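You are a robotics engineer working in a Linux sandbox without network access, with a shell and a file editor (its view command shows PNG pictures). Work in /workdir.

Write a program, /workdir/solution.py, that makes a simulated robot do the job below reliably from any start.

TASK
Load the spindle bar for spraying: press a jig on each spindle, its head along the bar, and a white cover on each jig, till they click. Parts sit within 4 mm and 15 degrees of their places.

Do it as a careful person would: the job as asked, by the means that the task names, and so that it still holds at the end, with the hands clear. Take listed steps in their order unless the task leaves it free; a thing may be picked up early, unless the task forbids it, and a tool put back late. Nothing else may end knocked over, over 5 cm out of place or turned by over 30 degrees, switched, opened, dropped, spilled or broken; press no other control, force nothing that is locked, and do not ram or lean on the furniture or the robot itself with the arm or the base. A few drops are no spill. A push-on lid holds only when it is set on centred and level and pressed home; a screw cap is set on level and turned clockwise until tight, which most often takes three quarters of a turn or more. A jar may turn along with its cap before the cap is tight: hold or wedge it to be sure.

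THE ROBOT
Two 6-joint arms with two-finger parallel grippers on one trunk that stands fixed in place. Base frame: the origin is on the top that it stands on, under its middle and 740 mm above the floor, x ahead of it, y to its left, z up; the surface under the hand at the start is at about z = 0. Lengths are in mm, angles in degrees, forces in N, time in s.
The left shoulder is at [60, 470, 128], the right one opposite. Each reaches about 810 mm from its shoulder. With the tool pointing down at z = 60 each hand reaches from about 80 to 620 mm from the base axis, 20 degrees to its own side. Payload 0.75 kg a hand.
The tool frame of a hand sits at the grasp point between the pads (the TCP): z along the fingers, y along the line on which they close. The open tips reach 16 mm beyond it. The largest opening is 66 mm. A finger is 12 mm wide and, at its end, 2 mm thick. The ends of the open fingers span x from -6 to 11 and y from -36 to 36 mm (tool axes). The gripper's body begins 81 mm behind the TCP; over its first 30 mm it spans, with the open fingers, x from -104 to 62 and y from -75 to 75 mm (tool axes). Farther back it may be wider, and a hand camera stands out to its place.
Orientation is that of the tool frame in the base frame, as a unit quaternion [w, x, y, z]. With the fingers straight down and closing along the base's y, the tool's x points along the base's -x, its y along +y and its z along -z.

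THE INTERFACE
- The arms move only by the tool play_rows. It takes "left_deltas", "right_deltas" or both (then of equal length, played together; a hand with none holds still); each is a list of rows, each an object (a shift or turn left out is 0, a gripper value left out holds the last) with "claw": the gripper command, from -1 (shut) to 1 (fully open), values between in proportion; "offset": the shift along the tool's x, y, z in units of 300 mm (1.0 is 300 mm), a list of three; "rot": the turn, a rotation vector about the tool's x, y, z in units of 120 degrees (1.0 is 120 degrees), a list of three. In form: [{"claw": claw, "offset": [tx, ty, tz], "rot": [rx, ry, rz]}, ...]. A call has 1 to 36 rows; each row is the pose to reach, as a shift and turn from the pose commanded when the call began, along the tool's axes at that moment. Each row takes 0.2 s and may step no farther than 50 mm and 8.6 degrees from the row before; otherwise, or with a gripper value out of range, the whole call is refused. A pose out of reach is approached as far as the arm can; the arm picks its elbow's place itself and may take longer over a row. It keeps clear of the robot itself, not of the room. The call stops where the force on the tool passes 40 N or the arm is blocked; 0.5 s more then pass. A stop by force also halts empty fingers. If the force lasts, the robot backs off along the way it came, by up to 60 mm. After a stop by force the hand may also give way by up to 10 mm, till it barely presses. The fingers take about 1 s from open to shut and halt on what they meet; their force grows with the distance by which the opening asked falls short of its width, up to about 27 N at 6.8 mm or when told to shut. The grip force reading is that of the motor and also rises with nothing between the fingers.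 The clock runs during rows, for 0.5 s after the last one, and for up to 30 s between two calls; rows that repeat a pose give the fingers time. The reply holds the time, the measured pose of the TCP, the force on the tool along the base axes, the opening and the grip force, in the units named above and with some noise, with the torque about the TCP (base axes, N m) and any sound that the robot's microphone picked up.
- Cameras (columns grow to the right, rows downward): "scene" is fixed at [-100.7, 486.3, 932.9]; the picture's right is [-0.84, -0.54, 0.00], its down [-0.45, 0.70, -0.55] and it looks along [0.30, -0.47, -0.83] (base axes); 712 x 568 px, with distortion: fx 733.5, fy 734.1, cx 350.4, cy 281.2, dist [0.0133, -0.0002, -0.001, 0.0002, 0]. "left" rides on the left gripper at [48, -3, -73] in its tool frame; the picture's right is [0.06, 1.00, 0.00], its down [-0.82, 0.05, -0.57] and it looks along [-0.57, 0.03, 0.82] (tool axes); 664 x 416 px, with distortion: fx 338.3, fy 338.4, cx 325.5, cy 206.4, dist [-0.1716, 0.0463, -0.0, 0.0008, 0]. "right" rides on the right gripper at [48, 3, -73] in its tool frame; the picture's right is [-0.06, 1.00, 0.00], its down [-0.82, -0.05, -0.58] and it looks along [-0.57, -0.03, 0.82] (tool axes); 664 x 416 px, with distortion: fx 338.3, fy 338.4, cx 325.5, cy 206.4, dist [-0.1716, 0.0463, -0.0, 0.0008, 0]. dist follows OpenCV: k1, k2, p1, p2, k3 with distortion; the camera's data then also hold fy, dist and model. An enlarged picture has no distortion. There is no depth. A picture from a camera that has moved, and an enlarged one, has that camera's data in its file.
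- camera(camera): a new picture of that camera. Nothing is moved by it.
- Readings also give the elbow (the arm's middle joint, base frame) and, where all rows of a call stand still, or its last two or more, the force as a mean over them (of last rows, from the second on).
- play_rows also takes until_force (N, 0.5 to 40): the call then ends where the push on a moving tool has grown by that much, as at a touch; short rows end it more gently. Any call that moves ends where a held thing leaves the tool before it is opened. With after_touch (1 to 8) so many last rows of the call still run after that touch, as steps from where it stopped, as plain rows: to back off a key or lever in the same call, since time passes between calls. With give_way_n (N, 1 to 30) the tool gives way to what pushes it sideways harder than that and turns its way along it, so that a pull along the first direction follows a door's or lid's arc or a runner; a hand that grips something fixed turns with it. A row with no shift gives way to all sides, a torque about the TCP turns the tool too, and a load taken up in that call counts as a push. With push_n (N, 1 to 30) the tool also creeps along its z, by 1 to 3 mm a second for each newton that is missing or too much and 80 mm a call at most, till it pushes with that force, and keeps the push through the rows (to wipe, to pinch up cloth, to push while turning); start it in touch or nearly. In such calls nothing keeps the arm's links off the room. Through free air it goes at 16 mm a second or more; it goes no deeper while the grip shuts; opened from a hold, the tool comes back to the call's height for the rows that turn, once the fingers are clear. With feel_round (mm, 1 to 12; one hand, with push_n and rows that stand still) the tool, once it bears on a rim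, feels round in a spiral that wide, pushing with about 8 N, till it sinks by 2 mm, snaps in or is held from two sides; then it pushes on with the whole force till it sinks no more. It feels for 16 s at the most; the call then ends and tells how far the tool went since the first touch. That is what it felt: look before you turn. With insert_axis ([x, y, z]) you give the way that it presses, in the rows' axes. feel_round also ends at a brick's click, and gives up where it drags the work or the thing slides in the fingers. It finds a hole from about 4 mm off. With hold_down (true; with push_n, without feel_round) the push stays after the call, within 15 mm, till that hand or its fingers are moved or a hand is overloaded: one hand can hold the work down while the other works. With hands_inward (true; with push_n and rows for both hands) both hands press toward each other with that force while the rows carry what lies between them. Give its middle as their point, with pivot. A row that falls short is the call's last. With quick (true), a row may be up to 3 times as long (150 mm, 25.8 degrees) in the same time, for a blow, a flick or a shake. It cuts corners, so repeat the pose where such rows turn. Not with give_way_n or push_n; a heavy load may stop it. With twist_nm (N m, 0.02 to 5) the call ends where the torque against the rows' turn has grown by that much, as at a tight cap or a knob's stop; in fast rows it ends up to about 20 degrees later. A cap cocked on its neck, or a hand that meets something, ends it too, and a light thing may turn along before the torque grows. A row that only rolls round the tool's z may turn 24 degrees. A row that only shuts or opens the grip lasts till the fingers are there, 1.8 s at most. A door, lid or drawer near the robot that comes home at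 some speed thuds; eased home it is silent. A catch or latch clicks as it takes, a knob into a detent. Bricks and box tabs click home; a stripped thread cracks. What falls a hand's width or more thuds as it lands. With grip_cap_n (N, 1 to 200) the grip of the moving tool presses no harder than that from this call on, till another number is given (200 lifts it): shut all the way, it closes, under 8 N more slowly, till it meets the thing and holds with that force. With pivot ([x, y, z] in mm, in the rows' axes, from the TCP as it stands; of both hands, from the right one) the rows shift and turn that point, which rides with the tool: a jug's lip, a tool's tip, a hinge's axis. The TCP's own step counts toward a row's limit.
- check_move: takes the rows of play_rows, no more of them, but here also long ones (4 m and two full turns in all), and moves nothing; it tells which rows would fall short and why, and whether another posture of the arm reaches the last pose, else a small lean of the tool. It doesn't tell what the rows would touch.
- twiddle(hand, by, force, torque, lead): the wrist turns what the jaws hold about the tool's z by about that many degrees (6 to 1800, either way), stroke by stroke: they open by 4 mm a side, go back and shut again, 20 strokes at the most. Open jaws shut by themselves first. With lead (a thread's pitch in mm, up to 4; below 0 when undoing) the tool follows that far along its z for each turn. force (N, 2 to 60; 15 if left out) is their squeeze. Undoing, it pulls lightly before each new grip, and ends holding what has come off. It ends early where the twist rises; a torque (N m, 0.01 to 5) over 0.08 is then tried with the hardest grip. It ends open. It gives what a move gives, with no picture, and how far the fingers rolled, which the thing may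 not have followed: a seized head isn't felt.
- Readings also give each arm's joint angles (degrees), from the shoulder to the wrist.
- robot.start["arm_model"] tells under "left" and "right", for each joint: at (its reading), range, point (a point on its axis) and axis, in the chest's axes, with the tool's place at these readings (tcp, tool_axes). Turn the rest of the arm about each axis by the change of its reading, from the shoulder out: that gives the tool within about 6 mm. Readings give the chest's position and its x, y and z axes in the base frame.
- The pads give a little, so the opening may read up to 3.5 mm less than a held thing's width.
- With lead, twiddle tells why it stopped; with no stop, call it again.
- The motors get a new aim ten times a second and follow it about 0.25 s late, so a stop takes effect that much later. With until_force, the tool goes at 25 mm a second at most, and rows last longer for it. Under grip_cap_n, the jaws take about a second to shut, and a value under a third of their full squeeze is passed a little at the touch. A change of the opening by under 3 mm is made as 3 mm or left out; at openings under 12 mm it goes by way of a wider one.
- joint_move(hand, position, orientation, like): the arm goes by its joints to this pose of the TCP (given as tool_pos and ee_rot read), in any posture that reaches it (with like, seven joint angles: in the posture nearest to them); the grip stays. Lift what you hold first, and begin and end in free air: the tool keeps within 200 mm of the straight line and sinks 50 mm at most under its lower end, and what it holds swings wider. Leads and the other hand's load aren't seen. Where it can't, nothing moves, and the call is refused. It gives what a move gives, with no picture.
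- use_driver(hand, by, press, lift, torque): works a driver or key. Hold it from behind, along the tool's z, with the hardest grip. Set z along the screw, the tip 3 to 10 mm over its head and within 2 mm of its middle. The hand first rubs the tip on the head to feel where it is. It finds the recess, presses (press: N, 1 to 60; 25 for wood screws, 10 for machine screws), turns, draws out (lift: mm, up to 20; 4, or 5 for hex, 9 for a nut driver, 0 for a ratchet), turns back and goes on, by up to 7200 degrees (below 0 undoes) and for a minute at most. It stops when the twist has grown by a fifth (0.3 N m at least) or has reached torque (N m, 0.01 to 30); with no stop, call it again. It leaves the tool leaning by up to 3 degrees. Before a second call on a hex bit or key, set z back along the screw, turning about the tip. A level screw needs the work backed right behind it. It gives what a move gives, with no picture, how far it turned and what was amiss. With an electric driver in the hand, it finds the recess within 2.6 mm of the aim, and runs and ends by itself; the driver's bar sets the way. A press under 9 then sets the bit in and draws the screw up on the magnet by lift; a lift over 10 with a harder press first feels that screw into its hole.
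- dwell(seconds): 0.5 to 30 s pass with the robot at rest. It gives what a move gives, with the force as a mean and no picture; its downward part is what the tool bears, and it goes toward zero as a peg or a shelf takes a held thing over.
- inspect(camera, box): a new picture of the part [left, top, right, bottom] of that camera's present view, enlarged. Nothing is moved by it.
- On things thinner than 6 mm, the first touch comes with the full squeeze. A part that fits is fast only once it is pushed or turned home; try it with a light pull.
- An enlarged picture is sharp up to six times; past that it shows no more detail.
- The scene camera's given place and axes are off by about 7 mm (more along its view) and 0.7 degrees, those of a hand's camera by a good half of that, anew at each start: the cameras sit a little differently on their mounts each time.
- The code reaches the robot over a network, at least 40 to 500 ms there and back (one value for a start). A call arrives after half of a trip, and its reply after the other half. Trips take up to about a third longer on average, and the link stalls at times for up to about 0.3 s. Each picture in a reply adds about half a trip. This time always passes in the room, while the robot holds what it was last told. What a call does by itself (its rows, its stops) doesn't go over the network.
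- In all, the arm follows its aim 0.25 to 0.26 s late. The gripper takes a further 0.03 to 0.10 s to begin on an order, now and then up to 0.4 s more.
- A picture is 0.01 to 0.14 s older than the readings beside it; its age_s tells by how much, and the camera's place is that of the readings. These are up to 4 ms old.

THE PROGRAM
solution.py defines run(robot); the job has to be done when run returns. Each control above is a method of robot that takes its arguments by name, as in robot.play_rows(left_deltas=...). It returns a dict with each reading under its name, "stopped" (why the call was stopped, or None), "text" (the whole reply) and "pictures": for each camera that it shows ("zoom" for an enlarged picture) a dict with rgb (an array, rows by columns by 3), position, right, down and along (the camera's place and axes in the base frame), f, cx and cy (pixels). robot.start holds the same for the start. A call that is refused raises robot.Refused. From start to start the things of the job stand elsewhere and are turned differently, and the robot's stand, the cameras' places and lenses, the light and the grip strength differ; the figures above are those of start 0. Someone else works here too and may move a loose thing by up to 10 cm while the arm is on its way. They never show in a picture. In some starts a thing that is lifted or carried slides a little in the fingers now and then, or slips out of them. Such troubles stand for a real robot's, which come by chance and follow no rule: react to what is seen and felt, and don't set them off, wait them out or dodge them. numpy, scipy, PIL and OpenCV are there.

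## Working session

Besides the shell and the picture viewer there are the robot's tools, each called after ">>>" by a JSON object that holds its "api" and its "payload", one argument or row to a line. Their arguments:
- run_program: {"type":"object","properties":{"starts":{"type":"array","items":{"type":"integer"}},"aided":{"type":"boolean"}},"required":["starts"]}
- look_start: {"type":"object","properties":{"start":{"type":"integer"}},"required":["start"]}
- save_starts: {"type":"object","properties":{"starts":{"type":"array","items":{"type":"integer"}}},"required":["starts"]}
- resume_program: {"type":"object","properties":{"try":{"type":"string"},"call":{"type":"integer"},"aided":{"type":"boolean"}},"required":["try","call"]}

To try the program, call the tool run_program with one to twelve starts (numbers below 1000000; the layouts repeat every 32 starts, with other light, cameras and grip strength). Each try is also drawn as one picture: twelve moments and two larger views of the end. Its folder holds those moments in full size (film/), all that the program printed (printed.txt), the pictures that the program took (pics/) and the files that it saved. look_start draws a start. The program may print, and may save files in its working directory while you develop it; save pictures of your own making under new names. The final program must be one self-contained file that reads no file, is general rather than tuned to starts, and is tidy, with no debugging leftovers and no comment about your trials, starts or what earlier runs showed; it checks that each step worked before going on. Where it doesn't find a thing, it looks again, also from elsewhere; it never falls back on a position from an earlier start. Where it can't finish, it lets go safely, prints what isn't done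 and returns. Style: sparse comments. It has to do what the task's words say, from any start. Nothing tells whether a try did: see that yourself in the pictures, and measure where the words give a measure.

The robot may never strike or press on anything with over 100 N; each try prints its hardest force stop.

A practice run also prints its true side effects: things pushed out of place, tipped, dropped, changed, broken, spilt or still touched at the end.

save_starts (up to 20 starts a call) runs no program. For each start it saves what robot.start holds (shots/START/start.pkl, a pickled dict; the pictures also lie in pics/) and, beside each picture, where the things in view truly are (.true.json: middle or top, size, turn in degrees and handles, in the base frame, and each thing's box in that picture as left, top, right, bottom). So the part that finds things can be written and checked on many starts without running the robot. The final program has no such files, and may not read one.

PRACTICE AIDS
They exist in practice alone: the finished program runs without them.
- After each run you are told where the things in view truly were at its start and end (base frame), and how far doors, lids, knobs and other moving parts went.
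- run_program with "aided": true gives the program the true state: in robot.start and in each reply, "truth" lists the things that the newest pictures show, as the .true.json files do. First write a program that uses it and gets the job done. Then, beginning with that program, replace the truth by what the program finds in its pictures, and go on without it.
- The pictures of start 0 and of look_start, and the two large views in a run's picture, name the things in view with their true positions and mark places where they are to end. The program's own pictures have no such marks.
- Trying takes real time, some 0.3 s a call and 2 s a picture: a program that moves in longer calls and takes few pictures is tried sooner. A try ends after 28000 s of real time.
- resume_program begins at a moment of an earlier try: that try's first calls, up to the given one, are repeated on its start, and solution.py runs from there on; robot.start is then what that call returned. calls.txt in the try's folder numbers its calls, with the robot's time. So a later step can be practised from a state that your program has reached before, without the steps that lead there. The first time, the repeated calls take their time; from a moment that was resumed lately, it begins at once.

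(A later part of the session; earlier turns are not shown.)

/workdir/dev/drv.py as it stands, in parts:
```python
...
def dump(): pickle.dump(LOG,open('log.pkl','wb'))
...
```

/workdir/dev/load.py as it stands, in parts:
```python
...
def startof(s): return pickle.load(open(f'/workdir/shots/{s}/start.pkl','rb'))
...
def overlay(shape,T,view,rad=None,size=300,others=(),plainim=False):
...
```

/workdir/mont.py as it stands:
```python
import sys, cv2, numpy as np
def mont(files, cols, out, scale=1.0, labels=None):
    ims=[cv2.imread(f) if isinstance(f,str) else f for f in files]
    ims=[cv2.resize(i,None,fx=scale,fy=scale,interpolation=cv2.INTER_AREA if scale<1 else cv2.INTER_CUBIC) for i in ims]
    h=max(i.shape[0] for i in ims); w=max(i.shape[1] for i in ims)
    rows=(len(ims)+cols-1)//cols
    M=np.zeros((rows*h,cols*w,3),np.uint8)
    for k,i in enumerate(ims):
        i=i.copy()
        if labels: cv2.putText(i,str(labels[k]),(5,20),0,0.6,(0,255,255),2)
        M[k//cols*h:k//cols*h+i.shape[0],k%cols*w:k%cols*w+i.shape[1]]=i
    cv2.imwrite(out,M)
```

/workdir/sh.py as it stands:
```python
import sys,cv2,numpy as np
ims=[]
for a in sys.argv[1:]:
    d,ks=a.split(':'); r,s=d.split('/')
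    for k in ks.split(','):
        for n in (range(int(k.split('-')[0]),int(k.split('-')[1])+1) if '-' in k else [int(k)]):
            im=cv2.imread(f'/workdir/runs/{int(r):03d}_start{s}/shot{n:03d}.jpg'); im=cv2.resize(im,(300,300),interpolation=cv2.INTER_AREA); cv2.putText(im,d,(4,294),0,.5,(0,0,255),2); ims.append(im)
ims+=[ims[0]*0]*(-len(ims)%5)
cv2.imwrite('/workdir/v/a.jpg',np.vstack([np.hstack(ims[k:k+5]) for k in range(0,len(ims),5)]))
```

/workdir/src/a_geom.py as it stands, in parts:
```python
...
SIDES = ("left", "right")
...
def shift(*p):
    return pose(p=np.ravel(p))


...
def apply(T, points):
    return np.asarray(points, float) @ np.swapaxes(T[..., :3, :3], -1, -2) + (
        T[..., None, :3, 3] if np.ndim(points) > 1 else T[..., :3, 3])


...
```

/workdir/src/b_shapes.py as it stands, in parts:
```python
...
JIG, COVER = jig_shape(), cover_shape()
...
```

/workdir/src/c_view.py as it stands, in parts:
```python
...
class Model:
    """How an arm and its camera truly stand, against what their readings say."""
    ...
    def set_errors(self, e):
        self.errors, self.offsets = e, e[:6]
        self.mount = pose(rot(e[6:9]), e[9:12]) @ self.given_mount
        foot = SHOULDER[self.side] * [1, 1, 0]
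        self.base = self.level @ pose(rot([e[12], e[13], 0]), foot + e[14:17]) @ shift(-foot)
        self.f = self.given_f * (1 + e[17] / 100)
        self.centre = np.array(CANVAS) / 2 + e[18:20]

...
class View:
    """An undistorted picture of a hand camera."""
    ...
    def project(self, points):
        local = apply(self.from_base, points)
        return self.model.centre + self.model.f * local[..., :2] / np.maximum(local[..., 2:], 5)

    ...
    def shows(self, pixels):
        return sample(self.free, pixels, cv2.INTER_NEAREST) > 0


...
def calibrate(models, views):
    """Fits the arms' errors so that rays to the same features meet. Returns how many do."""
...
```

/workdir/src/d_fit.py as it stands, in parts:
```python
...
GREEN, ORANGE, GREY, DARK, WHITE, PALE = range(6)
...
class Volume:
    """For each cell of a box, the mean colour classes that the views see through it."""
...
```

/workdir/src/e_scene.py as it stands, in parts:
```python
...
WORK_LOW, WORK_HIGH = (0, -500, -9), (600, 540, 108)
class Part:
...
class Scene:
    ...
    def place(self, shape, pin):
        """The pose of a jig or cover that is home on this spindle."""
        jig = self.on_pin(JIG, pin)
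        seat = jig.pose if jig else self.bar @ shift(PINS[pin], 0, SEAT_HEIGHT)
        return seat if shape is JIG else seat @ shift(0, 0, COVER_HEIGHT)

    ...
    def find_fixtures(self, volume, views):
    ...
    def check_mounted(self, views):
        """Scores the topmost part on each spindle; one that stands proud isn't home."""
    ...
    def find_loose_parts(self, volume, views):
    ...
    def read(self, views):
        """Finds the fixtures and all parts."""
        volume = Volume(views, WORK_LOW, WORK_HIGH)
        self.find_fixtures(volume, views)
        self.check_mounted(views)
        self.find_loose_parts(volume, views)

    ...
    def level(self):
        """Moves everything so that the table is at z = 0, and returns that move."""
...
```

```bash
cd /workdir && ls runs | tail -12; cut -c1-200 runs/018_start2/log.txt | grep -v '^   F' | head -230
```

```text
017_start22
017_start23
017_start24
017_start26
017_start28
017_start29
017_start30
017_start31
018_start0
018_start2
018_start3
018_start7
SURVEY 26 j[369, 31, 9]0.73 j[370, 120, 15]0.72 j[429, 198, 30]0.67 j[139, 286, 9]0.67 j[182, 17, 9]0.63 j[437, 353, 50]0.63 c[278, 9, 12]0.87 c[170, -90, 12]0.85 c[210, -229, 12]0.84 c[156, 55, 12]0.
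MOVE left jig [138.8 286.5   9. ] 4 3.3 tip[ 0 -2 25] a[ 0.  -0.8 -0.6] x[ 0.   0.6 -0.8] 24.0 51.5
 examine 2 [-0.4 -0.3 -0.1 -0.2  0.1 -0. ] 0.77
[0][1] grasp [-0.4 -0.1 -0.4  0.1 -0.1 -0.1] [ 1.1 -0.6  2.1] opening 10.6 12 [-0.  -0.5  0.2  0.1  0.   0.3] [ 1.4 -1.1  4.3]
 in hand [-0.2 -0.5  0.2  1.2 -0.1 -0.1] 0.74 0.74 10.6
[2] in hand [ 0.   0.5  0.3  0.9  0.  -0. ] 0.87 0.87 10.6
[3] in hand [-0.   0.1  0.1  0.2 -0.  -0.3] 0.89 0.89 10.6
[4] target [-0.3  0.1  0. ] 0.89
   above [-0.5  0.2 36.5  0.  -0.1 -0.2] F [ 1.2 -4.1 -2.3]
   in [-0.4  0.2 20.4  0.  -0.2 -0. ] F [-0.1 -0.6  1.5]
   down [-0.7 -0.6  1.7 -0.2 -0.1 -0.3] F [-2.   2.2  7.3]
   !! left ['heard: snap'] None 162.9
   pushed [-0.  -0.6  0.2 -0.1 -0.  -0.4] F [-0.4  0.7  0.5]
 seat True [-0.6 -0.4 -0.4 -0.   0.  -0.2] 0.83
[5]MOVE left jig [368.7  30.7   9. ] 3 3.0 tip[ 0 -2 25] a[ 0.  -0.9 -0.5] x[ 0.   0.5 -0.9] 24.0 166.6
 examine 2 [ 0.4 -0.9 -0.9 -0.5 -0.1 -0.1] 0.79
[6][7] grasp [-0.4  0.   0.3 -0.  -0.1  0.4] [ 5.4 -5.6 -1.8] opening 10.6 12 [-0.5  0.3  0.1 -0.  -0.1  0.4] [ 4.3 -4.5 -0.1]
 in hand [0.5 0.6 1.3 1.4 0.1 0.4] 0.81 0.81 10.6
[8] in hand [-0.   0.6  0.2  0.7  0.  -0.1] 0.91 0.91 10.6
[9] in hand [-0.   0.1 -0.   0.1  0.  -0. ] 0.93 0.93 10.6
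[10] target [ 0. -0. -0.] 0.0
   above [ 0.6  0.3 37.  -0.1 -0.1 -0. ] F [ 2.5 -5.  -2.1]
   in [ 0.   0.5 20.5  0.1 -0.   0.1] F [ 0.  -1.   2.5]
   down [-0.9  0.1  2.  -0.2 -0.2 -0.1] F [-1.7  2.6  5.7]
   !! left ['heard: snap'] None 219.6
   pushed [-0.1 -0.2  0.4 -0.4  0.2 -0.3] F [0.6 0.2 0.9]
 seat True [-0.8 -0.9 -0.2 -0.   0.2 -0.3] 0.86
[11]MOVE left jig [182.3  17.    9. ] 2 5.0 tip[ 0 -3 31] a[ 0.  -1.  -0.3] x[ 0.   0.3 -1. ] 24.0 223.4
 examine 2 [ 0.4 -0.1  1.3  0.3 -0.5 -0. ] 0.8
[12][13] grasp [-0.4 -0.6  0.7  0.1  0.2  0.1] [-1.1  6.5  0.1] opening 10.6 12 [-0.7 -0.8  0.4  0.3  0.3 -0. ] [-1.4  6.1 -0.1]
 in hand [-1.2  1.6  0.5  1.9  0.8 -0.4] 0.74 0.74 10.6
[14] in hand [ 0.2 -0.1  0.   0.1 -0.1 -0.1] 0.83 0.83 10.6
[15] in hand [ 0.   0.3  0.   0.2 -0.1 -0.3] 0.78 0.78 10.6
[16] target [0. 0. 0.] 0.0
   above [ 0.4 -0.8 36.7  0.5  0.4  0.3] F [ 1.  -3.4 -2.4]
   in [-1.7  0.6 28.8 -0.8 -0.4 -0.6] F [-3.   1.6  7.8]
 in hand [ 0.4  0.6  0.1  1.2 -0.7  0.5] 0.89 0.89 10.6
[17] target [0. 0. 0.] 0.0
   above [-0.5 -0.5 37.  -0.2  0.  -0.2] F [-0.2  2.2  1.6]
   in [ 0.3  1.2 19.5  0.   0.1 -0. ] F [-3.1  4.2  1.5]
   down [-0.5  0.4  1.6 -0.2 -0.1  0.2] F [-5.6  9.8  5.6]
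   !! left ['heard: snap'] None 280.3
   pushed [-0.1  0.4 -0.1 -0.1 -0.7  0.2] F [-1.3  1.5 -1.4]
 seat True [-0.5  1.1 -0.1  1.1  0.2 -0.1] 0.88
[18]MOVE left jig [429.5 198.5  30.4] (array([150., 200.]), array([ 0., -1.,  0.])) 8.3 tip[ 0  5 31] a[0.  0.7 0.7] x[ 0.   0.7 -0.7] 24.0 284.0
 examine 2 [ 0.5 -1.7 -1.7 -0.4 -0.5  1.1] 0.66
[19][20] grasp [-0.7  0.1  0.4  0.2 -0.1 -0. ] [-2.9  2.3  1.2] opening 10.6 12 [-1.  -0.3  1.   0.1 -0.   0.1] [-4.1  2.9  0.4]
 in hand [ 0.3  0.3 -0.4  2.6  0.7 -0.1] 0.72 0.72 10.6
[21]TROUBLE NoWay no free way
   !! left ['heard: pop'] None 310.1
 REPLAN (array([150., 200.]), array([ 0., -1.,  0.])) 6.9
   !! left ['heard: thud'] None 314.6
 in hand [ -1.3 -18.3  -8.  -31.4   0.7   0.1] 0.46 0.57 10.7
[22]TROUBLE NoWay no place for a jig as it is held
TROUBLE NoWay no place for a jig as it is held
  mounted jig 2 [-0.1 -0.2  0.  -0.1  0.2 -0.3] 0.68
  mounted jig 3 [-0.2  0.  -0.3  0.   0.  -0.5] 0.7
  mounted jig 4 [-0.4 -0.2 -1.1 -0.9 -0.   4.1] 0.22
SURVEY 25 j30.70 j20.68 j[370, 120, 15]0.73 j[300, 150, 34]0.71 j[223, -9, 21]0.65 j[438, 353, 50]0.65 c[156, 55, 12]0.82 c[210, -230, 12]0.81 c[170, -90, 12]0.80 c[278, 9, 12]0.78 c[284, -200, 19]0.6
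MOVE right jig [223.3  -8.9  20.7] 0 0.8 tip[ 0  6 22] a[ 0.   0.8 -0.6] x[-0.  -0.6 -0.8] 24.0 423.6
 examine 2 [-0.1  0.7  1.1  0.8  0.5 -1.5] 0.69
[23][24] grasp [ 0.1 -1.1 -0.   0.2  0.1 -0.2] [-0.4  0.3 -3.4] opening 10.7 12 [ 0.9 -1.5 -0.4  0.2  0.2 -0.1] [-1.4  0.5 -0.1]
 in hand [ 0.7  0.6  0.4 -0.8 -1.1 -1. ] 0.82 0.82 10.7
[25] in hand [-0.2  0.   0.  -0.1  0.2  0. ] 0.8 0.8 10.6
[26] in hand [-0.   0.2 -0.   0.1  0.   0. ] 0.78 0.78 10.6
[27] target [ 0.5 -0.4  0.1] 0.73
   above [ 0.3  0.3 36.2 -0.4  0.2 -0.2] F [ 1.6  3.7 -2.6]
   in [-2.   1.4 28.   0.8 -0.2  0.5] F [-6.  -5.1 11.7]
 in hand [ 0.2 -1.1  0.  -2.6 -0.5  0.5] 0.79 0.79 10.7
[28] target [ 0.3 -0.5  0.2] 0.76
   above [-0.1 -0.1 36.5  0.  -0.   0.2] F [ 1.8  3.9 -2.3]
   in [-1.1  0.  21.1  0.1 -0.  -0. ] F [-1.5 -0.3  2.9]
   down [-1.   0.1  1.3  0.2 -0.4  0.4] F [-3.6 -1.7  4.6]
   !! right ['heard: snap'] None 505.9
   pushed [-0.5 -0.2  0.2  0.2 -0.5  0.7] F [-2.2 -0.6  1.6]
 seat True [-0.4 -2.2  1.3 -2.6 -0.   1.9] 0.77
[29]MOVE left jig [369.6 119.8  15.5] 5 7.9 tip[ 0 -3 50] a[ 0.  -1.  -0.2] x[ 0.   0.2 -1. ] 22.5 383.4
 examine 2 [-0.1  1.1 -0.3  0.1  0.1  0.1] 0.77
[30][31] grasp [-0.4 -0.4  0.4 -0.   0.1  0.5] [-3.1  2.   1.6] opening 10.2 10.5 [-0.8 -2.2  0.8 -0.   0.1  0.5] [-4.   2.4 -0.1]
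 in hand [-3.8  1.3  0.8  2.1  2.   0.1] 0.91 0.91 10.2
[32] in hand [ 0.2 -0.6  0.4 -0.1 -0.2 -0.4] 0.98 0.98 10.2
[33] in hand [ 0.1 -0.4  0.1 -0.2 -0.2 -0. ] 0.99 0.99 10.2
[34] target [0. 0. 0.] 0.0
   above [-0.5  0.4 37.4 -0.1  0.2  0.1] F [ 0.2 -0.2  1.8]
   in [-2.2 -2.2 31.7 -1.6  0.3 -0.2] F [-3.3  2.  12.7]
 in hand [ 1.3  0.5  0.1  0.6 -1.2 -0.1] 0.98 0.98 10.2
[35] target [0. 0. 0.] 0.0
   above [-0.  -1.  36.9  0.1  0.1 -0.1] F [ 0.3 -1.5  2.2]
   in [ 0.7 -3.2 31.5 -1.8  0.3  0.4] F [-3.7  3.8 14.6]
 in hand [ 0.8  1.   0.1  1.3 -0.8 -0.1] 0.97 0.97 10.1
[36] target [0. 0. 0.] 0.0
   above [-0.3 -0.2 37.7 -0.1  0.  -0. ] F [-1.1  0.8  1.6]
   in [ 0.7 -2.7 32.  -1.6  0.1  0.3] F [-3.5  3.2 15.1]
 in hand [ 0.3  1.9 -0.1  2.2 -0.4  0.2] 0.94 0.94 10.1
[37] target [0. 0. 0.] 0.0
   above [-0.4  0.1 37.3 -0.2  0.  -0.1] F [-0.4 -1.   1.6]
   in [ 1.   0.  20.7  0.2 -0.1  0.3] F [-1.7  2.2  1.9]
   down [ 0.6  1.9  2.2 -0.6 -0.3  0.2] F [-1.5  2.3  7. ]
   !! left ['heard: snap'] None 564.9
   pushed [-0.4  0.9 -0.7  0.1 -0.1  0. ] F [ 1.5  0.3 -0.6]
 seat True [-0.5  0.1 -0.1  0.9 -0.  -0.3] 0.91
[38]MOVE left jig [300.3 150.1  33.9] (array([225. , 203.3]), array([0. , 1. , 0.1])) 7.5 tip[ 0 -2 27] a[ 0.  -0.9  0.5] x[ 0.  -0.5 -0.9] 24.0 568.6
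 examine 2 [-0.3 -0.6  0.8  0.3  0.3 -0.3] 0.76
[39][40] grasp [ 0.1  0.1 -0.   0.2  0.   0.1] [ 3.6 -4.5 -0.2] opening 10.6 12 [ 0.1  0.4 -0.1  0.1 -0.1 -0. ] [ 1.8 -2.3 -0.5]
 in hand [ 0.6  0.2 -0.1  0.  -0.1 -0.5] 0.81 0.81 10.6
[41] in hand [-0.   0.2 -0.4  0.2  0.   0.3] 0.79 0.79 10.6
[42] down [-0.   0.5 -0.3  0.   0.1 -0.2] [ 1.4 -2.3  3.7] 2.5 0.8
MOVE left jig [200.  160.1   9. ] 4 1.0 tip[ 0 -2 25] a[ 0.  -0.9 -0.5] x[ 0.   0.5 -0.9] 24.0 604.2
 examine 2 [ 0.2 -1.1  0.7 -0.1  0.1  0. ] 0.82
[43][44] grasp [ 0.2  0.8  0.4 -0.2 -0.2 -0.2] [ 0.9 -5.4 -2.6] opening 10.6 12 [ 0.   0.3  0.5  0.1 -0.4 -0. ] [ 0.6 -3.9 -0.5]
 in hand [ 0.4  0.9  0.6  1.5  0.2 -0.2] 0.88 0.88 10.6
[45] in hand [-0.   0.1  0.1  0.3  0.   0.1] 0.93 0.93 10.6
[46] in hand [-0.   0.1 -0.1  0.   0.  -0. ] 0.93 0.93 10.6
[47] target [-0.  0.  0.] 0.0
   above [ 0.5 -0.5 37.  -0.1 -0.2  0.1] F [ 0.5 -0.2  2. ]
   in [-0.9  0.1 21.3  0.1 -0.1 -0.2] F [-0.1  0.3  0.4]
   down [-0.5  0.1  2.1 -0.2 -0.3 -0.2] F [-1.   1.4  3.6]
   !! left ['heard: snap'] None 643.4
   pushed [-0.3 -0.3  0.  -0.2 -0.  -0.4] F [-0.9  0.5  0.7]
 seat True [-0.5 -1.2 -0.4 -0.1  0.  -0.2] 0.88
[48]MOVE left jig [437.7 353.1  50.2] (array([225. , 203.3]), array([0. , 1. , 0.1])) 9.1 tip[ 0 -2 27] a[ 0.  -0.9  0.5] x[ 0.  -0.5 -0.9] 24.0 647.1
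 examine 2 [-0.1  0.4  1.   0.4  0.4 -0.2] 0.76
[49][50] grasp [ 0.3  0.2 -0.5 -0.  -0.2  0. ] [ 0.9 -0.6 -3.8] opening 10.6 12 [ 1.  -0.5 -0.8 -0.  -0.1  0.1] [ 0.9  0.3 -0.2]
 in hand [-0.3  1.1 -0.4  0.3  0.1  0.2] 0.76 0.76 10.6
[51] in hand [-0.   0.2 -0.3  0.1 -0.1  0.2] 0.81 0.81 10.6
[52] down [-0.1 -0.2  0.1 -0.4 -0.1  0.1] [0.  0.  2.5] 1.6 0.6
MOVE right jig [200.  160.1   9. ] 1 2.0 tip[ 0 -2 25] a[ 0.  -0.8 -0.6] x[ 0.   0.6 -0.8] 24.0 518.0
 examine 2 [ 0.2  0.7 -0.5 -0.3  0.1 -0.3] 0.69
[53][54] grasp [ 1.9  0.1 -2.4  0.1  0.4  0.2] [-0.7 -0.2  1.8] opening 10.6 12 [ 0.9 -0.3 -1.5  0.2  0.3  0.2] [-0.9 -4.4  2.5]
 in hand [ 0.8 -2.3  0.9  0.7  0.2 -0.9] 0.82 0.82 10.6
[55] in hand [ 0.1 -0.1  0.1  0.2 -0.1 -0.7] 0.86 0.86 10.6
[56] REPLAN 1 1.0
 in hand [-0.  -0.7 -0.2 -0.6  0.2  0. ] 0.84 0.84 10.6
[57] in hand [ 0.  -0.2 -0.  -0.2 -0.1 -0.3] 0.86 0.86 10.6
[58] target [0.4 0.  0. ] 0.94
   above [-0.6 -1.1 36.2  0.2  0.2  0.4] F [-2.4 -4.3 -0.2]
   in [ 0.7 -0.4 21.9 -0.1  0.1 -0. ] F [1.8 0.4 2.7]
   down [ 1.6 -0.8  1.2 -0.2 -0.4 -0.1] F [-1.1 -0.6  4.4]
   !! right ['heard: snap'] None 764.5
   pushed [ 0.7 -1.4 -0.2 -0.2 -0.   0.4] F [-0.5 -0.3 -0.6]
 seat True [ 0.4 -0.8  0.2  0.   0.1  1.4] 0.72
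[59]MOVE right cover [ 325.4 -197.    19.3] 0 5.3 tip[ 0  0 -2] a[ 0.  0. -1.] x[1. 0. 0.] 36.2 768.3
 examine 2 [ 0.6 -0.9  0.5 -0.2  0.4 -0.2] 0.66
[60][61] grasp [ 0.1  0.1 -0.4  0.1  0.1 -0. ] [1.2 0.5 1.2] opening 23.7 24.2 [ 0.1  0.4  0.3  0.1  0.1 -0. ] [1.1 1.1 4.4]
 in hand [-0.1 -1.8 -0.9 -1.  -1.7 -0.1] 0.7 0.7 23.7
[62] in hand [ 0.1  0.1  0.1  0.8 -0.1  0. ] 0.85 0.85 23.7
[63] in hand [-0.  -0.  -0.1 -0.3  0.  -0. ] 0.86 0.86 23.7
[64]   above [-0.2  0.1 31.9  0.3  0.2  0.1] F [-0.2 -0.2  1.7]
   in [ 0.5 -1.6 16.9 -0.5 -0.2  0.4] F [ 2.2 -1.2  3.8]
   !! right ['heard: snap'] None 805.1
   down [-0.5 -2.2 -0.  -0.3 -0.2  0.1] F [2.3 0.2 6. ]
   pushed [-0.6 -2.1  0.2 -0.2 -0.3  0.2] F [ 0.  -1.2 -0.3]
 seat True [-0.3 -0.9  2.2 -0.9 -2.4  0.4] 0.89
[65]MOVE right cover [ 283.8 -199.7   19.2] 1 5.6 tip[-1  0  0] a[-0.3  0.  -1. ] x[-1.   0.   0.3] 36.2 808.9
 examine 2 [-0.5  2.5 -0.   0.  -0.2  0.6] 0.66
[66][67] grasp [-0.1  0.3  0.1  0.1 -0.2  0.2] [ 1.7  3.7 -1.4] opening 23.7 24.2 [-0.4  0.8 -0.1 -0.1 -0.3 -0. ] [ 2.1  3.7 -0.4]
 in hand [-0.2  2.5  0.9  2.7  1.2 -0.1] 0.69 0.69 23.7
[68] in hand [ 0.3 -0.2 -0.7 -0.8  1.2 -0.4] 0.77 0.77 23.7
[69] in hand [-0.   0.2  0.1  1.7  0.5 -0.2] 0.73 0.73 23.7
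[70]   above [-0.7 -0.1 32.3  0.2 -0.   0.4] F [-6.5 -4.7 -2.6]
   in [ 4.2  3.7 13.8  0.4 -0.1  0.3] F [3.  0.9 2.1]
   down [2.8 2.8 0.6 0.2 0.2 0.5] F [ 0.3 -2.6  3.8]
   !! right ['heard: snap'] None 851.2
   pushed [1.5 3.1 0.1 0.4 0.4 0.5] F [ 1.5  0.9 -2.1]
 seat True [ 0.9  1.  -0.2  1.3  0.8  1.7] 0.78
[71]MOVE right cover [155.9  54.7  12.1] (array([120.,  40.]), array([ 0. , -0.4,  0.9])) 6.8 tip[ 0  1 -1] a[ 0.   0.9 -0.3] x[-1.  0. -0.] 44.5 855.0
 examine 2 [ 1.1 -1.7  2.  -0.1  0.5  0.3] 0.67
[72][73] grasp [ 0.1  0.6 -0.1 -0.  -0.1  0. ] [ 0.6 10.7 -0.6] opening 0.3 32.5 [-0.2 -0.5 -1.4 -0.1 -0.3  0.3] [0.5 6.3 0.3]
TROUBLE Lost the fingers didn't close on a cover
  mounted cover 0 [ 1.1  0.1  0.1  2.2  0.2 -0.1] 0.63
  mounted cover 1 [-0.4 -0.1 -0.3 -1.   0.1  1.5] 0.67
  mounted jig 2 [ 0.3  0.2  0.1  0.1 -0.1  0. ] 0.64
  mounted jig 3 [ 0.2 -0.2 -0.4 -0.  -0.1 -0.7] 0.68
  mounted jig 4 [ 0.4  0.2 -0.4  0.2 -0.1 -0.1] 0.66
  mounted jig 5 [-0.   0.4 -0.6  0.2  0.2  0.8] 0.66
SURVEY 26 j30.68 j20.64 j50.66 j40.66 j00.77 j10.72 c10.67 c00.63 c[170, -90, 12]0.88 c[278, 9, 12]0.84 c[209, -229, 12]0.84
MOVE right cover [169.8 -89.9  12.1] (array([120., -80.]), array([ 0. , -0.4,  0.9])) 7.9 tip[0 0 0] a[ 0.3  0.9 -0.3] x[-1.   0.2 -0.1] 44.5 972.5
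 examine 2 [ 0.4 -0.2 -0.1 -0.   0.1  0.1] 0.47
[74][75] grasp [-0.1  0.5  0.2 -0.1  0.1 -0.1] [ 1.3 -3.4  0.5] opening 0.0 32.5 [-1.5  0.1  0.1  0.2 -0.1  0.3] [-0.4 -2.2  2.1]
TROUBLE Lost the fingers didn't close on a cover
  mounted cover 0 [ 0.5  0.2 -0.1  1.9  0.4  0.2] 0.61
  mounted cover 1 [ 0.1 -0.3 -0.1 -1.7 -0.   1.7] 0.61
  mounted jig 2 [-0.2 -0.2 -0.  -0.1 -0.2  0. ] 0.61
  mounted jig 3 [-0.4 -0.2 -0.3 -0.2  0.1 -0.7] 0.64
  mounted jig 4 [-0.   0.  -0.7  0.2 -0.1 -0.3] 0.62
  mounted jig 5 [-0.3 -0.  -0.7  0.   0.1  0.5] 0.65
SURVEY 26 j30.64 j20.61 j50.65 j40.62 j00.77 j10.72 c10.61 c00.61 c[232, -14, 12]0.86 c[209, -229, 12]0.86 c[278, 9, 12]0.86
MOVE left cover [231.6 -13.9  12.1] (array([160.,   0.]), array([ 0. , -0.4,  0.9])) 6.8 tip[ 0  1 -1] a[ 0.   0.9 -0.3] x[ 1. -0.  0.] 44.5 1062.4
 examine 2 [-1.2 -0.3  0.2 -0.3 -0.  -0.3] 0.9
[76][77] grasp [-0.1 -0.8  0.6  0.2  0.2 -0.4] [-0.9  5.1  0.5] opening 33.4 32.5 [-1.2 -0.1  0.3  0.1 -0.1 -0.3] [-0.5  2.9  1.1]
 in hand [-0.7  0.7  1.  -1.5 -0.7  0.4] 0.83 0.83 33.4
[78] in hand [-0.   0.  -0.  -0.4 -0.1 -0. ] 0.89 0.89 33.4
[79] down [ 0.9  1.1 -0.  -0.  -0.  -0.1] [-2.2  4.1  0.8] 1.9 -0.8
MOVE left cover [160.    0.   15.7] 5 0.8 tip[ 0  0 -7] a[ 0.  0. -1.] x[1. 0. 0.] 36.2 1171.8
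 examine 2 [ 1.4 -1.5 -0.5 -0.1 -0.2  0.2] 0.88
[80][81] grasp [-1.5 -0.3 -0.5  0.1 -0.4 -0.1] [-1.1  4.9 -0.4] opening 23.4 24.2 [-1.5 -0.7 -0.5  0.1 -0.4 -0.1] [-0.3  2.1  0.2]
 in hand [-0.1  0.5 -0.4  0.2 -0.7  0.6] 0.87 0.87 23.4
[82] in hand [-0.   0.1 -0.   0.4 -0.1  0.1] 0.87 0.87 23.4
[83] in hand [ 0.  -0.   0.1 -0.4 -0.1 -0. ] 0.88 0.88 23.4
[84]   above [ 0.1  1.1 32.2 -0.  -0.2  0.1] F [-2.8  1.4 -1.2]
   in [ 0.2 -1.  17.5  0.2 -0.1  0.1] F [1.4 0.5 1.6]
   down [-0.4 -0.7  0.3  0.2 -0.   0.1] F [ 1.3 -1.2  1.3]
   !! left ['heard: snap'] None 1214.8
   pushed [-0.2 -0.2 -1.2  0.1  0.1  0.1] F [-0.2 -0.3  0.1]
 seat True [-0.1  0.1  0.  -0.3 -2.1  0.3] 0.87
[85]MOVE right cover [ 209.3 -229.1   12.1] (array([120., -80.]), array([0. , 0.4, 0.9])) 7.3 tip[ 0 -1 -1] a[ 0.  -0.9 -0.3] x[ 1.  0. -0.] 44.5 1107.9
 examine 2 [-1.2  1.5  0.3  0.1 -0.6  0.3] 0.65
[86][87] grasp [ 0.6 -0.3  0.5 -0.1  0.1  0.1] [ 3.8  4.  -1.4] opening 33.1 32.5 [-0.   0.4 -0.3  0.   0.1  0.4] [1.  1.6 0.3]
 in hand [-1.2 -2.   2.3  2.8 -0.  -0.1] 0.87 0.87 33.1
[88] in hand [-0.1 -0.4 -0.   0.6  0.  -0.1] 0.74 0.74 33.1
[89] down [-0.4 -0.2 -0.7  0.3  0.1 -0.2] [ 1.1  3.2 -3.7] 3.1 0.1
MOVE left cover [120.  -80.   15.7] 4 1.2 tip[ 0  0 -7] a[ 0.  0. -1.] x[-1.  0. -0.] 36.2 1222.8
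 examine 2 [ 1.8  2.5 -0.5  0.1  0.2  0.6] 0.91
[90][91] grasp [ 0.9  0.1 -0.6 -0.  -0.3 -0.2] [ 0.3 -0.6  2.1] opening 23.4 24.2 [ 0.8 -0.1  0.5 -0.1 -0.2 -0.2] [-1.3  0.6  5. ]
 in hand [ 0.   0.  -0.2 -0.1  0.9  0.1] 0.87 0.87 23.4
[92] in hand [ 0.   0.1 -0.1  0.8  0.2  0. ] 0.84 0.84 23.4
[93] in hand [-0.1  0.1  0.2  0.9  0.1  0.1] 0.85 0.85 23.4
[94]   above [-0.7 -0.3 32.4  0.2  0.  -0. ] F [-0.8  1.   1.7]
   in [ 1.   0.7 15.   0.1 -0.3  0.2] F [ 0.  -0.8  2.2]
   down [-0.6  0.4  0.3 -0.1 -0.1 -0. ] F [-0.1 -0.1  3.6]
   !! left ['heard: snap'] None 1317.6
   pushed [-0.   0.7 -1.   0.2  0.1 -0. ] F [0.3 0.1 1.1]
 seat True [ 0.2 -0.2  0.4  0.   1.4 -0.2] 0.8
[95]MOVE left cover [277.9   8.7  12.1] (array([240.,   0.]), array([ 0. , -0.4,  0.9])) 7.0 tip[ 0  1 -1] a[ 0.   0.9 -0.3] x[-1.  0. -0.] 44.5 1321.3
 examine 2 [ 0.7 -0.6  0.4 -0.1  0.3  0.4] 0.77
[96][97] grasp [-0.7  0.2  0.2  0.   0.   0.1] [-4.5  7.5  0.3] opening 33.8 32.5 [-1.1 -0.1  0.3  0.1 -0.1  0.1] [-4.   5.8  1.3]
 in hand [ 0.7  1.   1.1  0.3 -0.3 -0.1] 0.85 0.85 33.8
[98] in hand [-0.1  0.1 -0.   0.3 -0.2  0. ] 0.9 0.9 33.8
[99] down [ 0.6 -0.2  0.3  0.1  0.2  0.1] [-0.3  1.7  2.1] 2.5 -0.4
MOVE left cover [240.    0.   15.7] 3 1.0 tip[ 0  0 -7] a[ 0.  0. -1.] x[-1.  0. -0.] 36.2 1362.0
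```

```bash
cd /workdir && cut -c1-260 runs/018_start2/log.txt | grep -v '^   F' | tail -n +231; ls runs/018_start2 | grep -v shot; ls runs/018_start2/pics | wc -l; cat runs/018_start2/printed.txt | tail -20
```

```text
 examine 2 [-1.2  0.1 -0.  -0.5  0.3 -0.1] 0.9
[100][101] grasp [-0.6 -0.4  0.9  0.4 -0.  -0. ] [-1.5  3.6 -0.5] opening 23.5 24.2 [-1.1  0.4 -0.1  0.3 -0.1 -0. ] [-1.4  5.9  0.8]
 in hand [ 0.5  0.6 -0.6  0.1  0.7  0.2] 0.88 0.88 23.4
[102] in hand [-0.1  0.   0.   0.3  0.4 -0. ] 0.88 0.88 23.4
[103] in hand [-0.1  0.1  0.1  0.7  0.   0. ] 0.88 0.88 23.4
[104]   above [ 0.4  0.5 32.4  0.  -0.1 -0. ] F [ 5.9 -6.   0.8]
   in [ 0.  -0.5 17.8 -0.1  0.4  0.1] F [ 7.1 -7.   1.6]
   !! left ['heard: snap'] None 1399.2
   down [ 0.3  0.3 -0.8 -0.   0.3 -0.2] F [ 2.6 -2.4 10.8]
   pushed [ 0.3  0.4 -0.7  0.   0.2 -0.2] F [-2.5  3.2 -5.7]
 seat True [ 0.1 -0.1  0.1 -0.3  1.4 -0.3] 0.86
[105]  mounted cover 0 [0.7 0.5 0.5 0.4 0.2 0.2] 0.69
  mounted cover 1 [-0.  -0.1 -0.2  0.   0.1  1.6] 0.61
  mounted jig 2 [-0.1  0.   0.4 -0.1 -0.1  0.1] 0.66
  mounted cover 3 [-0.3  0.2 -0.7  0.1 -0.1 -0.3] 0.68
  mounted cover 4 [-0.1  0.1 -1.2  0.4 -0.  -0. ] 0.7
  mounted cover 5 [ 0.7 -0.  -1.2 -1.1  0.2  0.3] 0.73
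SURVEY 26 j30.64 j20.66 j50.65 j40.62 j00.77 j10.72 c10.61 c00.69 c50.73 c40.70 c30.68 c[142, 64, 12]0.77
MOVE left cover [141.8  63.7  12.1] (array([160., 160.]), array([ 0. , -0.4,  0.9])) 9.0 tip[ 0  1 -1] a[ 0.   0.9 -0.3] x[-1.  0. -0.] 44.5 1453.4
 examine 2 [ 1.  -0.1 -0.2 -0.1  0.4  0.3] 0.81
[106][107] grasp [-0.3 -0.6 -0.3 -0.   0.1 -0.2] [ 0.5 -0.8  1.6] opening 33.8 32.5 [-0.6 -0.8  0.8  0.1  0.1  0.1] [ 2.  -2.3  6. ]
 in hand [ 0.7  0.6  0.5  0.2 -0.5 -0.1] 0.9 0.9 33.8
[108] in hand [-0.1  0.2 -0.1  0.1 -0.2 -0.1] 0.83 0.83 33.8
[109] down [ 0.5  0.  -0.2  0.   0.1  0.1] [-1.2  0.1  1.9] 2.7 0.1
MOVE left cover [160.  160.   15.7] 2 1.7 tip[-3  0 -4] a[-0.5  0.  -0.9] x[-0.9  0.   0.5] 36.2 1543.2
 examine 2 [-1.1 -0.2 -0.3 -0.3 -0.2 -0.1] 0.88
[110][111] grasp [-0.2  0.7 -0.5 -0.  -0.1  0.1] [ 0.4 -0.1 -4.2] opening 23.7 24.2 [-0.1  0.8 -2.  -0.  -0.4  0.1] [ 0.4 -2.2  0.4]
 in hand [ 0.3  1.  -0.5 -0.2  0.1  0.2] 0.84 0.84 23.7
[112] in hand [ 0.2 -0.1 -0.  -0.3  0.2  0.1] 0.82 0.82 23.7
[113] in hand [ 0.1 -0.   0.4 -0.1  0.3 -0. ] 0.86 0.86 23.7
[114]   above [ 0.5 -0.4 32.1  0.3 -0.2 -0.1] F [ 7.1 -7.9  0.5]
   in [ 0.4 -0.3 15.6 -0.1  0.  -0.1] F [ 0.4 -0.9  0.7]
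   !! left ['heard: snap'] None 1579.2
   down [ 0.2 -0.5 -0.8  0.   0.   0. ] F [-5.8  3.7  0.9]
   pushed [ 0.1 -0.5 -0.8  0.   0.   0. ] F [ 2.4 -3.6  1.5]
 seat True [ 0.4 -0.   0.  -1.6 -2.1  0.1] 0.85
[115]  mounted cover 0 [ 1.1  0.5  0.2  0.5 -0.1  0.2] 0.61
  mounted cover 1 [-0.1 -0.1 -0.4 -0.7 -0.2  1.8] 0.64
  mounted cover 2 [-0.   0.1 -0.5  0.6  0.3 -0. ] 0.65
  mounted cover 3 [-0.2  0.2 -0.7  0.6 -0.  -0.1] 0.65
  mounted cover 4 [ 0.3  0.2 -1.   1.4 -0.1 -0.3] 0.67
  mounted cover 5 [ 0.1 -0.2 -1.1 -1.1 -0.   0.4] 0.68
SURVEY 26 j30.64 j20.66 j50.65 j40.62 j00.77 j10.72 c10.64 c00.61 c50.68 c40.67 c30.65 c20.65
calls.txt
film
film.png
log.txt
pics
printed.txt
solution.py
548
Trouble: no free way
Trouble: no place for a jig as it is held
Trouble: no place for a jig as it is held
Trouble: the fingers didn't close on a cover
Trouble: the fingers didn't close on a cover
All six jigs and covers are home.
```

```bash
cd /workdir && python sh.py 18/2:72-77,19-22 ; cat dev/pcheck.py; cat dev/recache.py; cat exp/survey2.py
```

```text
exec(open('/workdir/dev/load.py').read())
def truth(s):
    T={}
    for f in glob.glob(f'/workdir/shots/{s}/pics/*.true.json'):
        for o in json.load(open(f))['things']: T[(o['name'],*o['centre'])]=o
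    return list(T.values())
def compare(s,parts):
    out=[]
    for name,shape in (('clean jig',JIG),('bare cover',COVER)):
        tr=[o for o in truth(s) if o['name']==name]; P=[T for j,T in parts if j==(shape is JIG)]
        C=np.array([apply(T,[0,0,50] if shape is JIG else [0,0,0]) for T in P]); t=np.array([o['centre'] for o in tr])
        D=C[:,None]-t[None]; k=norm(D,axis=2).argmin(0); d=D[k,np.arange(len(t))]; off=np.median(d,0)
        e=norm(d-off,axis=1); tilt=np.array([np.degrees(np.arccos(P[i][2,2])) for i in k])-[o['tilt'] for o in tr]
        out.append(f"{len(P)}/{len(t)} off{off.round().astype(int)} e{e.round().astype(int)} t{tilt.round().astype(int)}")
    return ' | '.join(out)
if __name__=='__main__':
  for s in range(32):
    if os.path.exists(f'cache/{s}.pkl'): print(s,compare(s,pickle.load(open(f'cache/{s}.pkl','rb'))['parts']))
exec(open('/workdir/dev/pcheck.py').read().split("if __name__")[0])
for s in map(int,sys.argv[1:]):
    models,views,_=surveyed(s); V=volume(s,views); sc=Scene(); t=time.time(); sc.find_fixtures(V,views); sc.find_loose_parts(V,views); level=sc.level()
    parts=[(p.shape is JIG,p.pose) for p in sc.parts]
    print(s,compare(s,parts),' '.join(f'{p.score:.2f}'[2:] for p in sc.parts),round(time.time()-t),flush=True)
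    pickle.dump(dict(key=startof(s)['left_tool_pos'],fix=(sc.bar,sc.rack,sc.tray,sc.leaflet),parts=parts,scores=[p.score for p in sc.parts],level=level,errors={k:m.errors for k,m in models.items()}),open(f'cache/{s}.pkl','wb'))
def run(robot):
    job=Job(robot); raw=[]
    for a in job.arms:
        def look(a=a):
            p=robot.camera(camera=a.side)['pictures'][a.side]; raw.append((a.side,p,a.opening,None)); return View(p,a.model,a.opening)
        a.look=look
    try: job.survey()
    finally: pickle.dump((robot.start,raw),open('log.pkl','wb'))
    sc=job.scene
    pickle.dump(dict(key=robot.start['left_tool_pos'],fix=(sc.bar,sc.rack,sc.tray,sc.leaflet),parts=[(p.shape is JIG,p.pose) for p in sc.parts],level=job.arms[0].model.level,errors={a.side:a.model.errors for a in job.arms}),open('cache.pkl','wb'))
    pickle.dump(DATA,open('data.pkl','wb'))
    print(len(raw),len(sc.of(JIG)),len(sc.of(COVER)))
```

View /workdir/v/a.jpg

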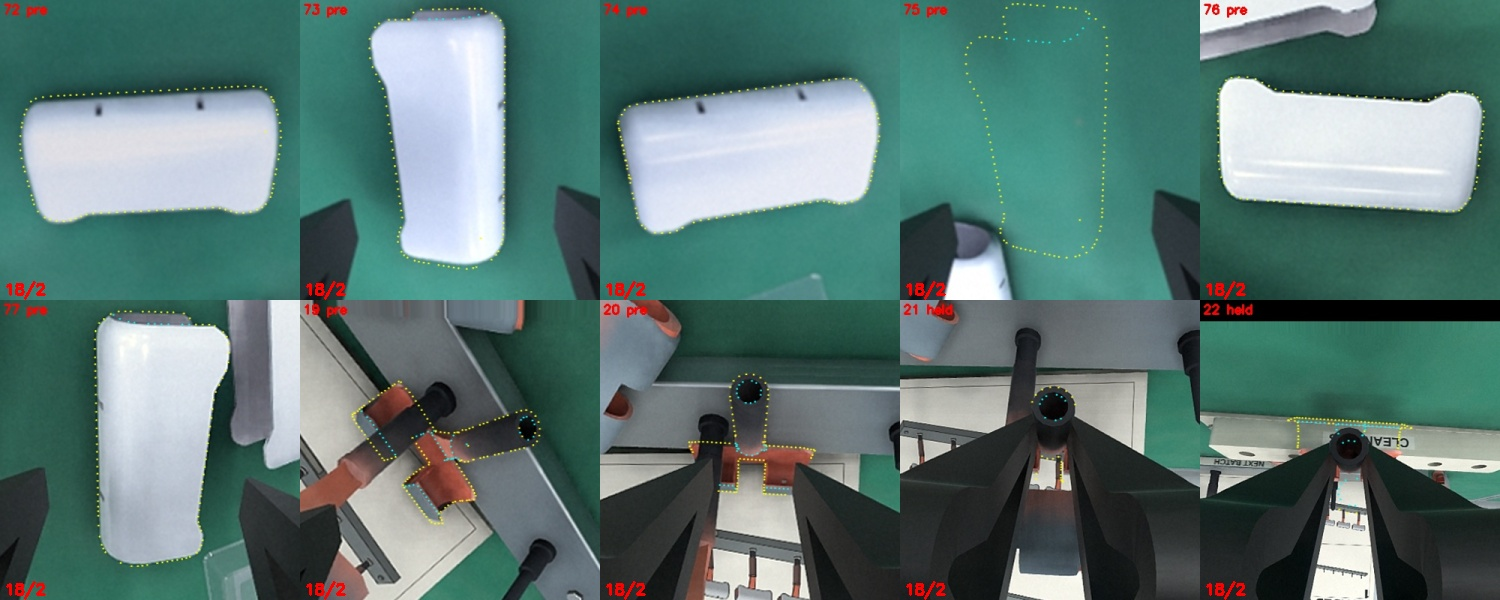

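```bash
cd /workdir && ls runs/018_start2/pics | head -8; ls runs/018_start2/pics | tail -4; head -5 runs/018_start2/calls.txt | cut -c1-300; wc -l runs/018_start2/calls.txt; cat runs/018_start2/pics/$(ls runs/018_start2/pics | grep json | sed -n 20p); du -sh runs; df -h /workdir | tail -1
```

```text
000_left.json
000_left.png
000_right.json
000_right.png
000_scene.json
000_scene.png
009_left.json
009_left.png
997_left.json
997_left.png
999_left.json
999_left.png
1 0.8 s joint_move
2 3.2 s play_rows
3 4.2 s play_rows
4 4.9 s joint_move
5 7.3 s play_rows
1108 runs/018_start2/calls.txt
{"position": [383.0, -409.6, 332.6], "right": [-0.4406, -0.6515, -0.6177], "down": [-0.8933, 0.2502, 0.3733], "along": [-0.0886, 0.7162, -0.6923], "f": 338.3, "cx": 325.5, "cy": 206.4, "fy": 338.4, "dist": [-0.1716, 0.0463, -0.0, 0.0008, 0], "model": "radial", "age_s": 0.03}2.0G	runs
/dev/vda        252G  5.9G   76G   8% /
```

```bash
cd /workdir && cat > dev/replay.py <<'EOF'
exec(open('/workdir/dev/load.py').read())
from PIL import Image
def pics(run):
    out=[]
    for f in glob.glob(f'/workdir/runs/{run}/pics/*.json'):
        n,side=os.path.basename(f)[:-5].split('_')[:2]
        if side in SIDES and int(n): out.append((int(n),side,f))
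    return sorted(out)
def loadpic(f):
    p=json.load(open(f)); p['rgb']=np.array(Image.open(f[:-5]+'.png').convert('RGB')); return p
def groups(run):
    P=pics(run); G=[[P[0]]]
    for a,b in zip(P,P[1:]):
        if b[0]-a[0]<=3 or (b[0]-a[0]<=5 and len(G[-1])>8): G[-1].append(b)
        else: G.append([b])
    return [g for g in G if len(g)>15]
EOF
python - <<'EOF'
exec(open('/workdir/dev/replay.py').read())
for g in groups('018_start2'): print(len(g),[(n,s[0]) for n,s,f in g])
EOF
sed -n 640,720p runs/018_start2/calls.txt | tr '\n' ';'
```

```text
22 [(26, 'l'), (29, 'l'), (32, 'l'), (35, 'l'), (37, 'l'), (40, 'l'), (43, 'l'), (46, 'r'), (48, 'r'), (50, 'r'), (53, 'r'), (56, 'r'), (59, 'r'), (63, 'r'), (65, 'r'), (69, 'r'), (71, 'r'), (74, 'r'), (76, 'r'), (80, 'r'), (84, 'l'), (86, 'l')]
27 [(248, 'l'), (250, 'l'), (252, 'l'), (255, 'l'), (257, 'l'), (259, 'l'), (262, 'l'), (264, 'l'), (267, 'l'), (269, 'l'), (271, 'l'), (273, 'l'), (276, 'l'), (278, 'r'), (280, 'r'), (283, 'r'), (285, 'r'), (287, 'r'), (290, 'r'), (293, 'r'), (295, 'r'), (298, 'r'), (300, 'r'), (302, 'r'), (305, 'r'), (310, 'r'), (312, 'r')]
28 [(639, 'l'), (641, 'l'), (643, 'l'), (645, 'l'), (648, 'l'), (650, 'l'), (653, 'l'), (655, 'l'), (658, 'l'), (660, 'l'), (662, 'l'), (664, 'l'), (667, 'l'), (669, 'r'), (671, 'r'), (673, 'r'), (675, 'r'), (678, 'r'), (681, 'r'), (684, 'r'), (687, 'r'), (689, 'r'), (691, 'r'), (693, 'r'), (695, 'r'), (698, 'r'), (702, 'r'), (704, 'r')]
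20 [(740, 'l'), (742, 'l'), (744, 'l'), (746, 'l'), (749, 'l'), (751, 'r'), (753, 'r'), (755, 'r'), (757, 'r'), (760, 'r'), (763, 'r'), (766, 'r'), (768, 'r'), (770, 'r'), (772, 'r'), (774, 'r'), (776, 'r'), (780, 'r'), (784, 'l'), (788, 'l')]
22 [(1013, 'l'), (1015, 'l'), (1017, 'l'), (1019, 'l'), (1022, 'l'), (1024, 'r'), (1026, 'r'), (1028, 'r'), (1030, 'r'), (1033, 'r'), (1035, 'r'), (1038, 'r'), (1040, 'r'), (1043, 'r'), (1045, 'r'), (1047, 'r'), (1049, 'r'), (1052, 'r'), (1057, 'l'), (1059, 'l'), (1064, 'l'), (1066, 'l')]
26 [(1110, 'l'), (1112, 'l'), (1114, 'l'), (1117, 'l'), (1120, 'l'), (1122, 'l'), (1125, 'l'), (1127, 'l'), (1129, 'l'), (1131, 'l'), (1133, 'l'), (1135, 'l'), (1138, 'l'), (1140, 'r'), (1142, 'r'), (1144, 'r'), (1146, 'r'), (1149, 'r'), (1151, 'r'), (1154, 'r'), (1156, 'r'), (1159, 'r'), (1161, 'r'), (1163, 'r'), (1165, 'r'), (1168, 'r')]
640 961.5 s play_rows;641 961.5 s camera;642 964.2 s play_rows;643 964.2 s camera;644 967.2 s play_rows;645 967.3 s camera;646 970.9 s play_rows;647 972.5 s play_rows;648 972.5 s camera;649 994.3 s play_rows;650 996.5 s play_rows;651 996.5 s camera;652 999.9 s play_rows;653 1000.0 s camera;654 1001.9 s play_rows;655 1003.0 s play_rows;656 1004.0 s play_rows;657 1004.9 s play_rows;658 1005.9 s play_rows;659 1007.5 s play_rows;660 1008.5 s play_rows;661 1009.4 s play_rows;662 1010.4 s play_rows;663 1011.9 s play_rows;664 1013.1 s play_rows;665 1014.9 s play_rows;666 1017.1 s play_rows;667 1019.8 s play_rows;668 1022.8 s play_rows;669 1022.9 s camera;670 1024.7 s play_rows;671 1024.7 s camera;672 1026.8 s play_rows;673 1026.8 s camera;674 1028.8 s play_rows;675 1028.9 s camera;676 1032.3 s play_rows;677 1033.7 s play_rows;678 1033.7 s camera;679 1036.4 s play_rows;680 1036.4 s camera;681 1040.2 s play_rows;682 1042.0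 s play_rows;683 1042.1 s camera;684 1046.3 s play_rows;685 1046.4 s camera;686 1048.7 s play_rows;687 1049.7 s play_rows;688 1049.7 s camera;689 1051.9 s play_rows;690 1052.0 s camera;691 1054.6 s play_rows;692 1054.7 s camera;693 1057.3 s play_rows;694 1057.3 s camera;695 1060.9 s play_rows;696 1062.4 s play_rows;697 1062.5 s camera;698 1065.0 s play_rows;699 1065.1 s camera;700 1066.7 s play_rows;701 1066.7 s camera;702 1069.2 s play_rows;703 1069.2 s camera;704 1071.4 s play_rows;705 1071.5 s camera;706 1075.3 s play_rows;707 1076.3 s play_rows;708 1076.3 s camera;709 1080.4 s play_rows;710 1081.3 s play_rows;711 1081.4 s camera;712 1085.2 s play_rows;713 1087.4 s play_rows;714 1087.4 s camera;715 1091.5 s play_rows;716 1091.5 s camera;717 1094.2 s play_rows;718 1094.3 s camera;719 1096.7 s play_rows;720 1096.8 s camera;
```

```bash
cd /workdir && cat > /tmp/r1.py <<'EOF'
exec(open('/workdir/dev/replay.py').read())
run='018_start2'; P=pics(run); start=startof(2)
models={s:Model(s,start) for s in SIDES}
mk=lambda L:[View(loadpic(f),models[s],66.) for n,s,f in L]
v0=mk(P[:26]); print(calibrate(list(models.values()),v0))
sc=Scene(); sc.read(v0); level=sc.level()
for m in models.values(): m.level=level; m.set_errors(m.errors)
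g=groups(run)[2][:26]; views=mk(g)
sc.parts=[]
for k in range(6):
    p=Part(JIG,sc.place(JIG,k)); p.pin=k; p.home=True; sc.parts.append(p)
for k in range(2):
    p=Part(COVER,sc.place(COVER,k)); p.pin=k; p.home=True; sc.parts.append(p)
V=Volume(views,WORK_LOW,WORK_HIGH)
pickle.dump((V,views,sc.bar,sc.rack,sc.tray,sc.leaflet),open('/tmp/r1.pkl','wb'))
_bf=best_fit
def best_fit(shape,guesses,views):
    T,s=_bf(shape,guesses,views); print(shape.name,guesses[0][:3,3].round(),T[:3,3].round(),round(s,2)); return T,s
log=print
diff=lambda A,B:0
sc.find_fixtures(V,views); sc.check_mounted(views); sc.find_loose_parts(V,views)
EOF
OMP_NUM_THREADS=1 python /tmp/r1.py
```

```text
1798
  mounted cover 0 0 0.63
  mounted cover 1 0 0.67
  mounted jig 2 0 0.64
  mounted jig 3 0 0.68
  mounted jig 4 0 0.66
  mounted jig 5 0 0.66
cover [279.  10.  15.] [278.   9.  12.] 0.84
cover [ 207. -230.   15.] [ 209. -229.   13.] 0.84
cover [168. -89.  15.] [170. -90.  12.] 0.88
cover [288. 151.  60.] [297. 138.  41.] 0.21
cover [294. 127.  54.] [297. 130.  43.] 0.29
cover [288.  91.  51.] [294. 106.  33.] 0.28
cover [288. 244.  63.] [288. 237.  60.] 0.12
cover [279.  13.  39.] [279.  13.  31.] 0.28
cover [285. 283.  63.] [285. 287.  39.] 0.26
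cover [291. 301.  51.] [298. 295.  41.] 0.25
cover [ 597. -209.   -9.] [ 593. -228.   12.] 0.16
```

```bash
cd /workdir && cat > /tmp/r2.py <<'EOF'
exec(open('/workdir/dev/replay.py').read())
V,views,bar,rack,tray,leaf=pickle.load(open('/tmp/r1.pkl','rb'))
B=ndimage.uniform_filter(V.colours[WHITE],3)
for p in [(142,64,12),(278,9,12),(209,-229,12),(170,-90,12),(288,151,60),(294,127,54),(288,244,63),(279,13,39)]:
    i=np.rint((np.array(p)-V.low)/3).astype(int); s=tuple(slice(max(a-4,0),a+5) for a in i)
    print(p,B[s].max().round(2),V.seen[tuple(i)].round(2),[round(float(c[tuple(i)]),2) for c in V.colours])
ims=[]
for v in views:
    c=v.project(np.array([142,64,12.]))
    if v.shows(c[None])[0] and apply(v.from_base,[142,64,12.])[2]>40: ims.append(overlay(COVER,shift(142,64,12),v,rad=70,size=250,plainim=True))
print(len(ims))
ims+=[ims[0]*0]*(-len(ims)%6)
cv2.imwrite('/workdir/v/a.jpg',np.vstack([np.hstack(ims[k:k+6]) for k in range(0,len(ims),6)]))
EOF
OMP_NUM_THREADS=1 python /tmp/r2.py
```

```text
(142, 64, 12) 0.33 3.19 [0.78, 0.0, 0.13, 0.0, 0.06, 0.14]
(278, 9, 12) 0.97 3.58 [0.0, 0.0, 0.0, 0.0, 0.97, 0.0]
(209, -229, 12) 0.97 3.13 [0.0, 0.0, 0.0, 0.0, 0.97, 0.0]
(170, -90, 12) 0.97 3.55 [0.0, 0.0, 0.02, 0.03, 0.93, 0.0]
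(288, 151, 60) 0.92 5.4 [0.23, 0.0, 0.02, 0.0, 0.74, 0.05]
(294, 127, 54) 0.93 5.61 [0.15, 0.0, 0.1, 0.04, 0.69, 0.04]
(288, 244, 63) 0.87 4.3 [0.24, 0.0, 0.15, 0.1, 0.49, 0.08]
(279, 13, 39) 0.97 3.66 [0.04, 0.0, 0.07, 0.0, 0.87, 0.05]
12
```

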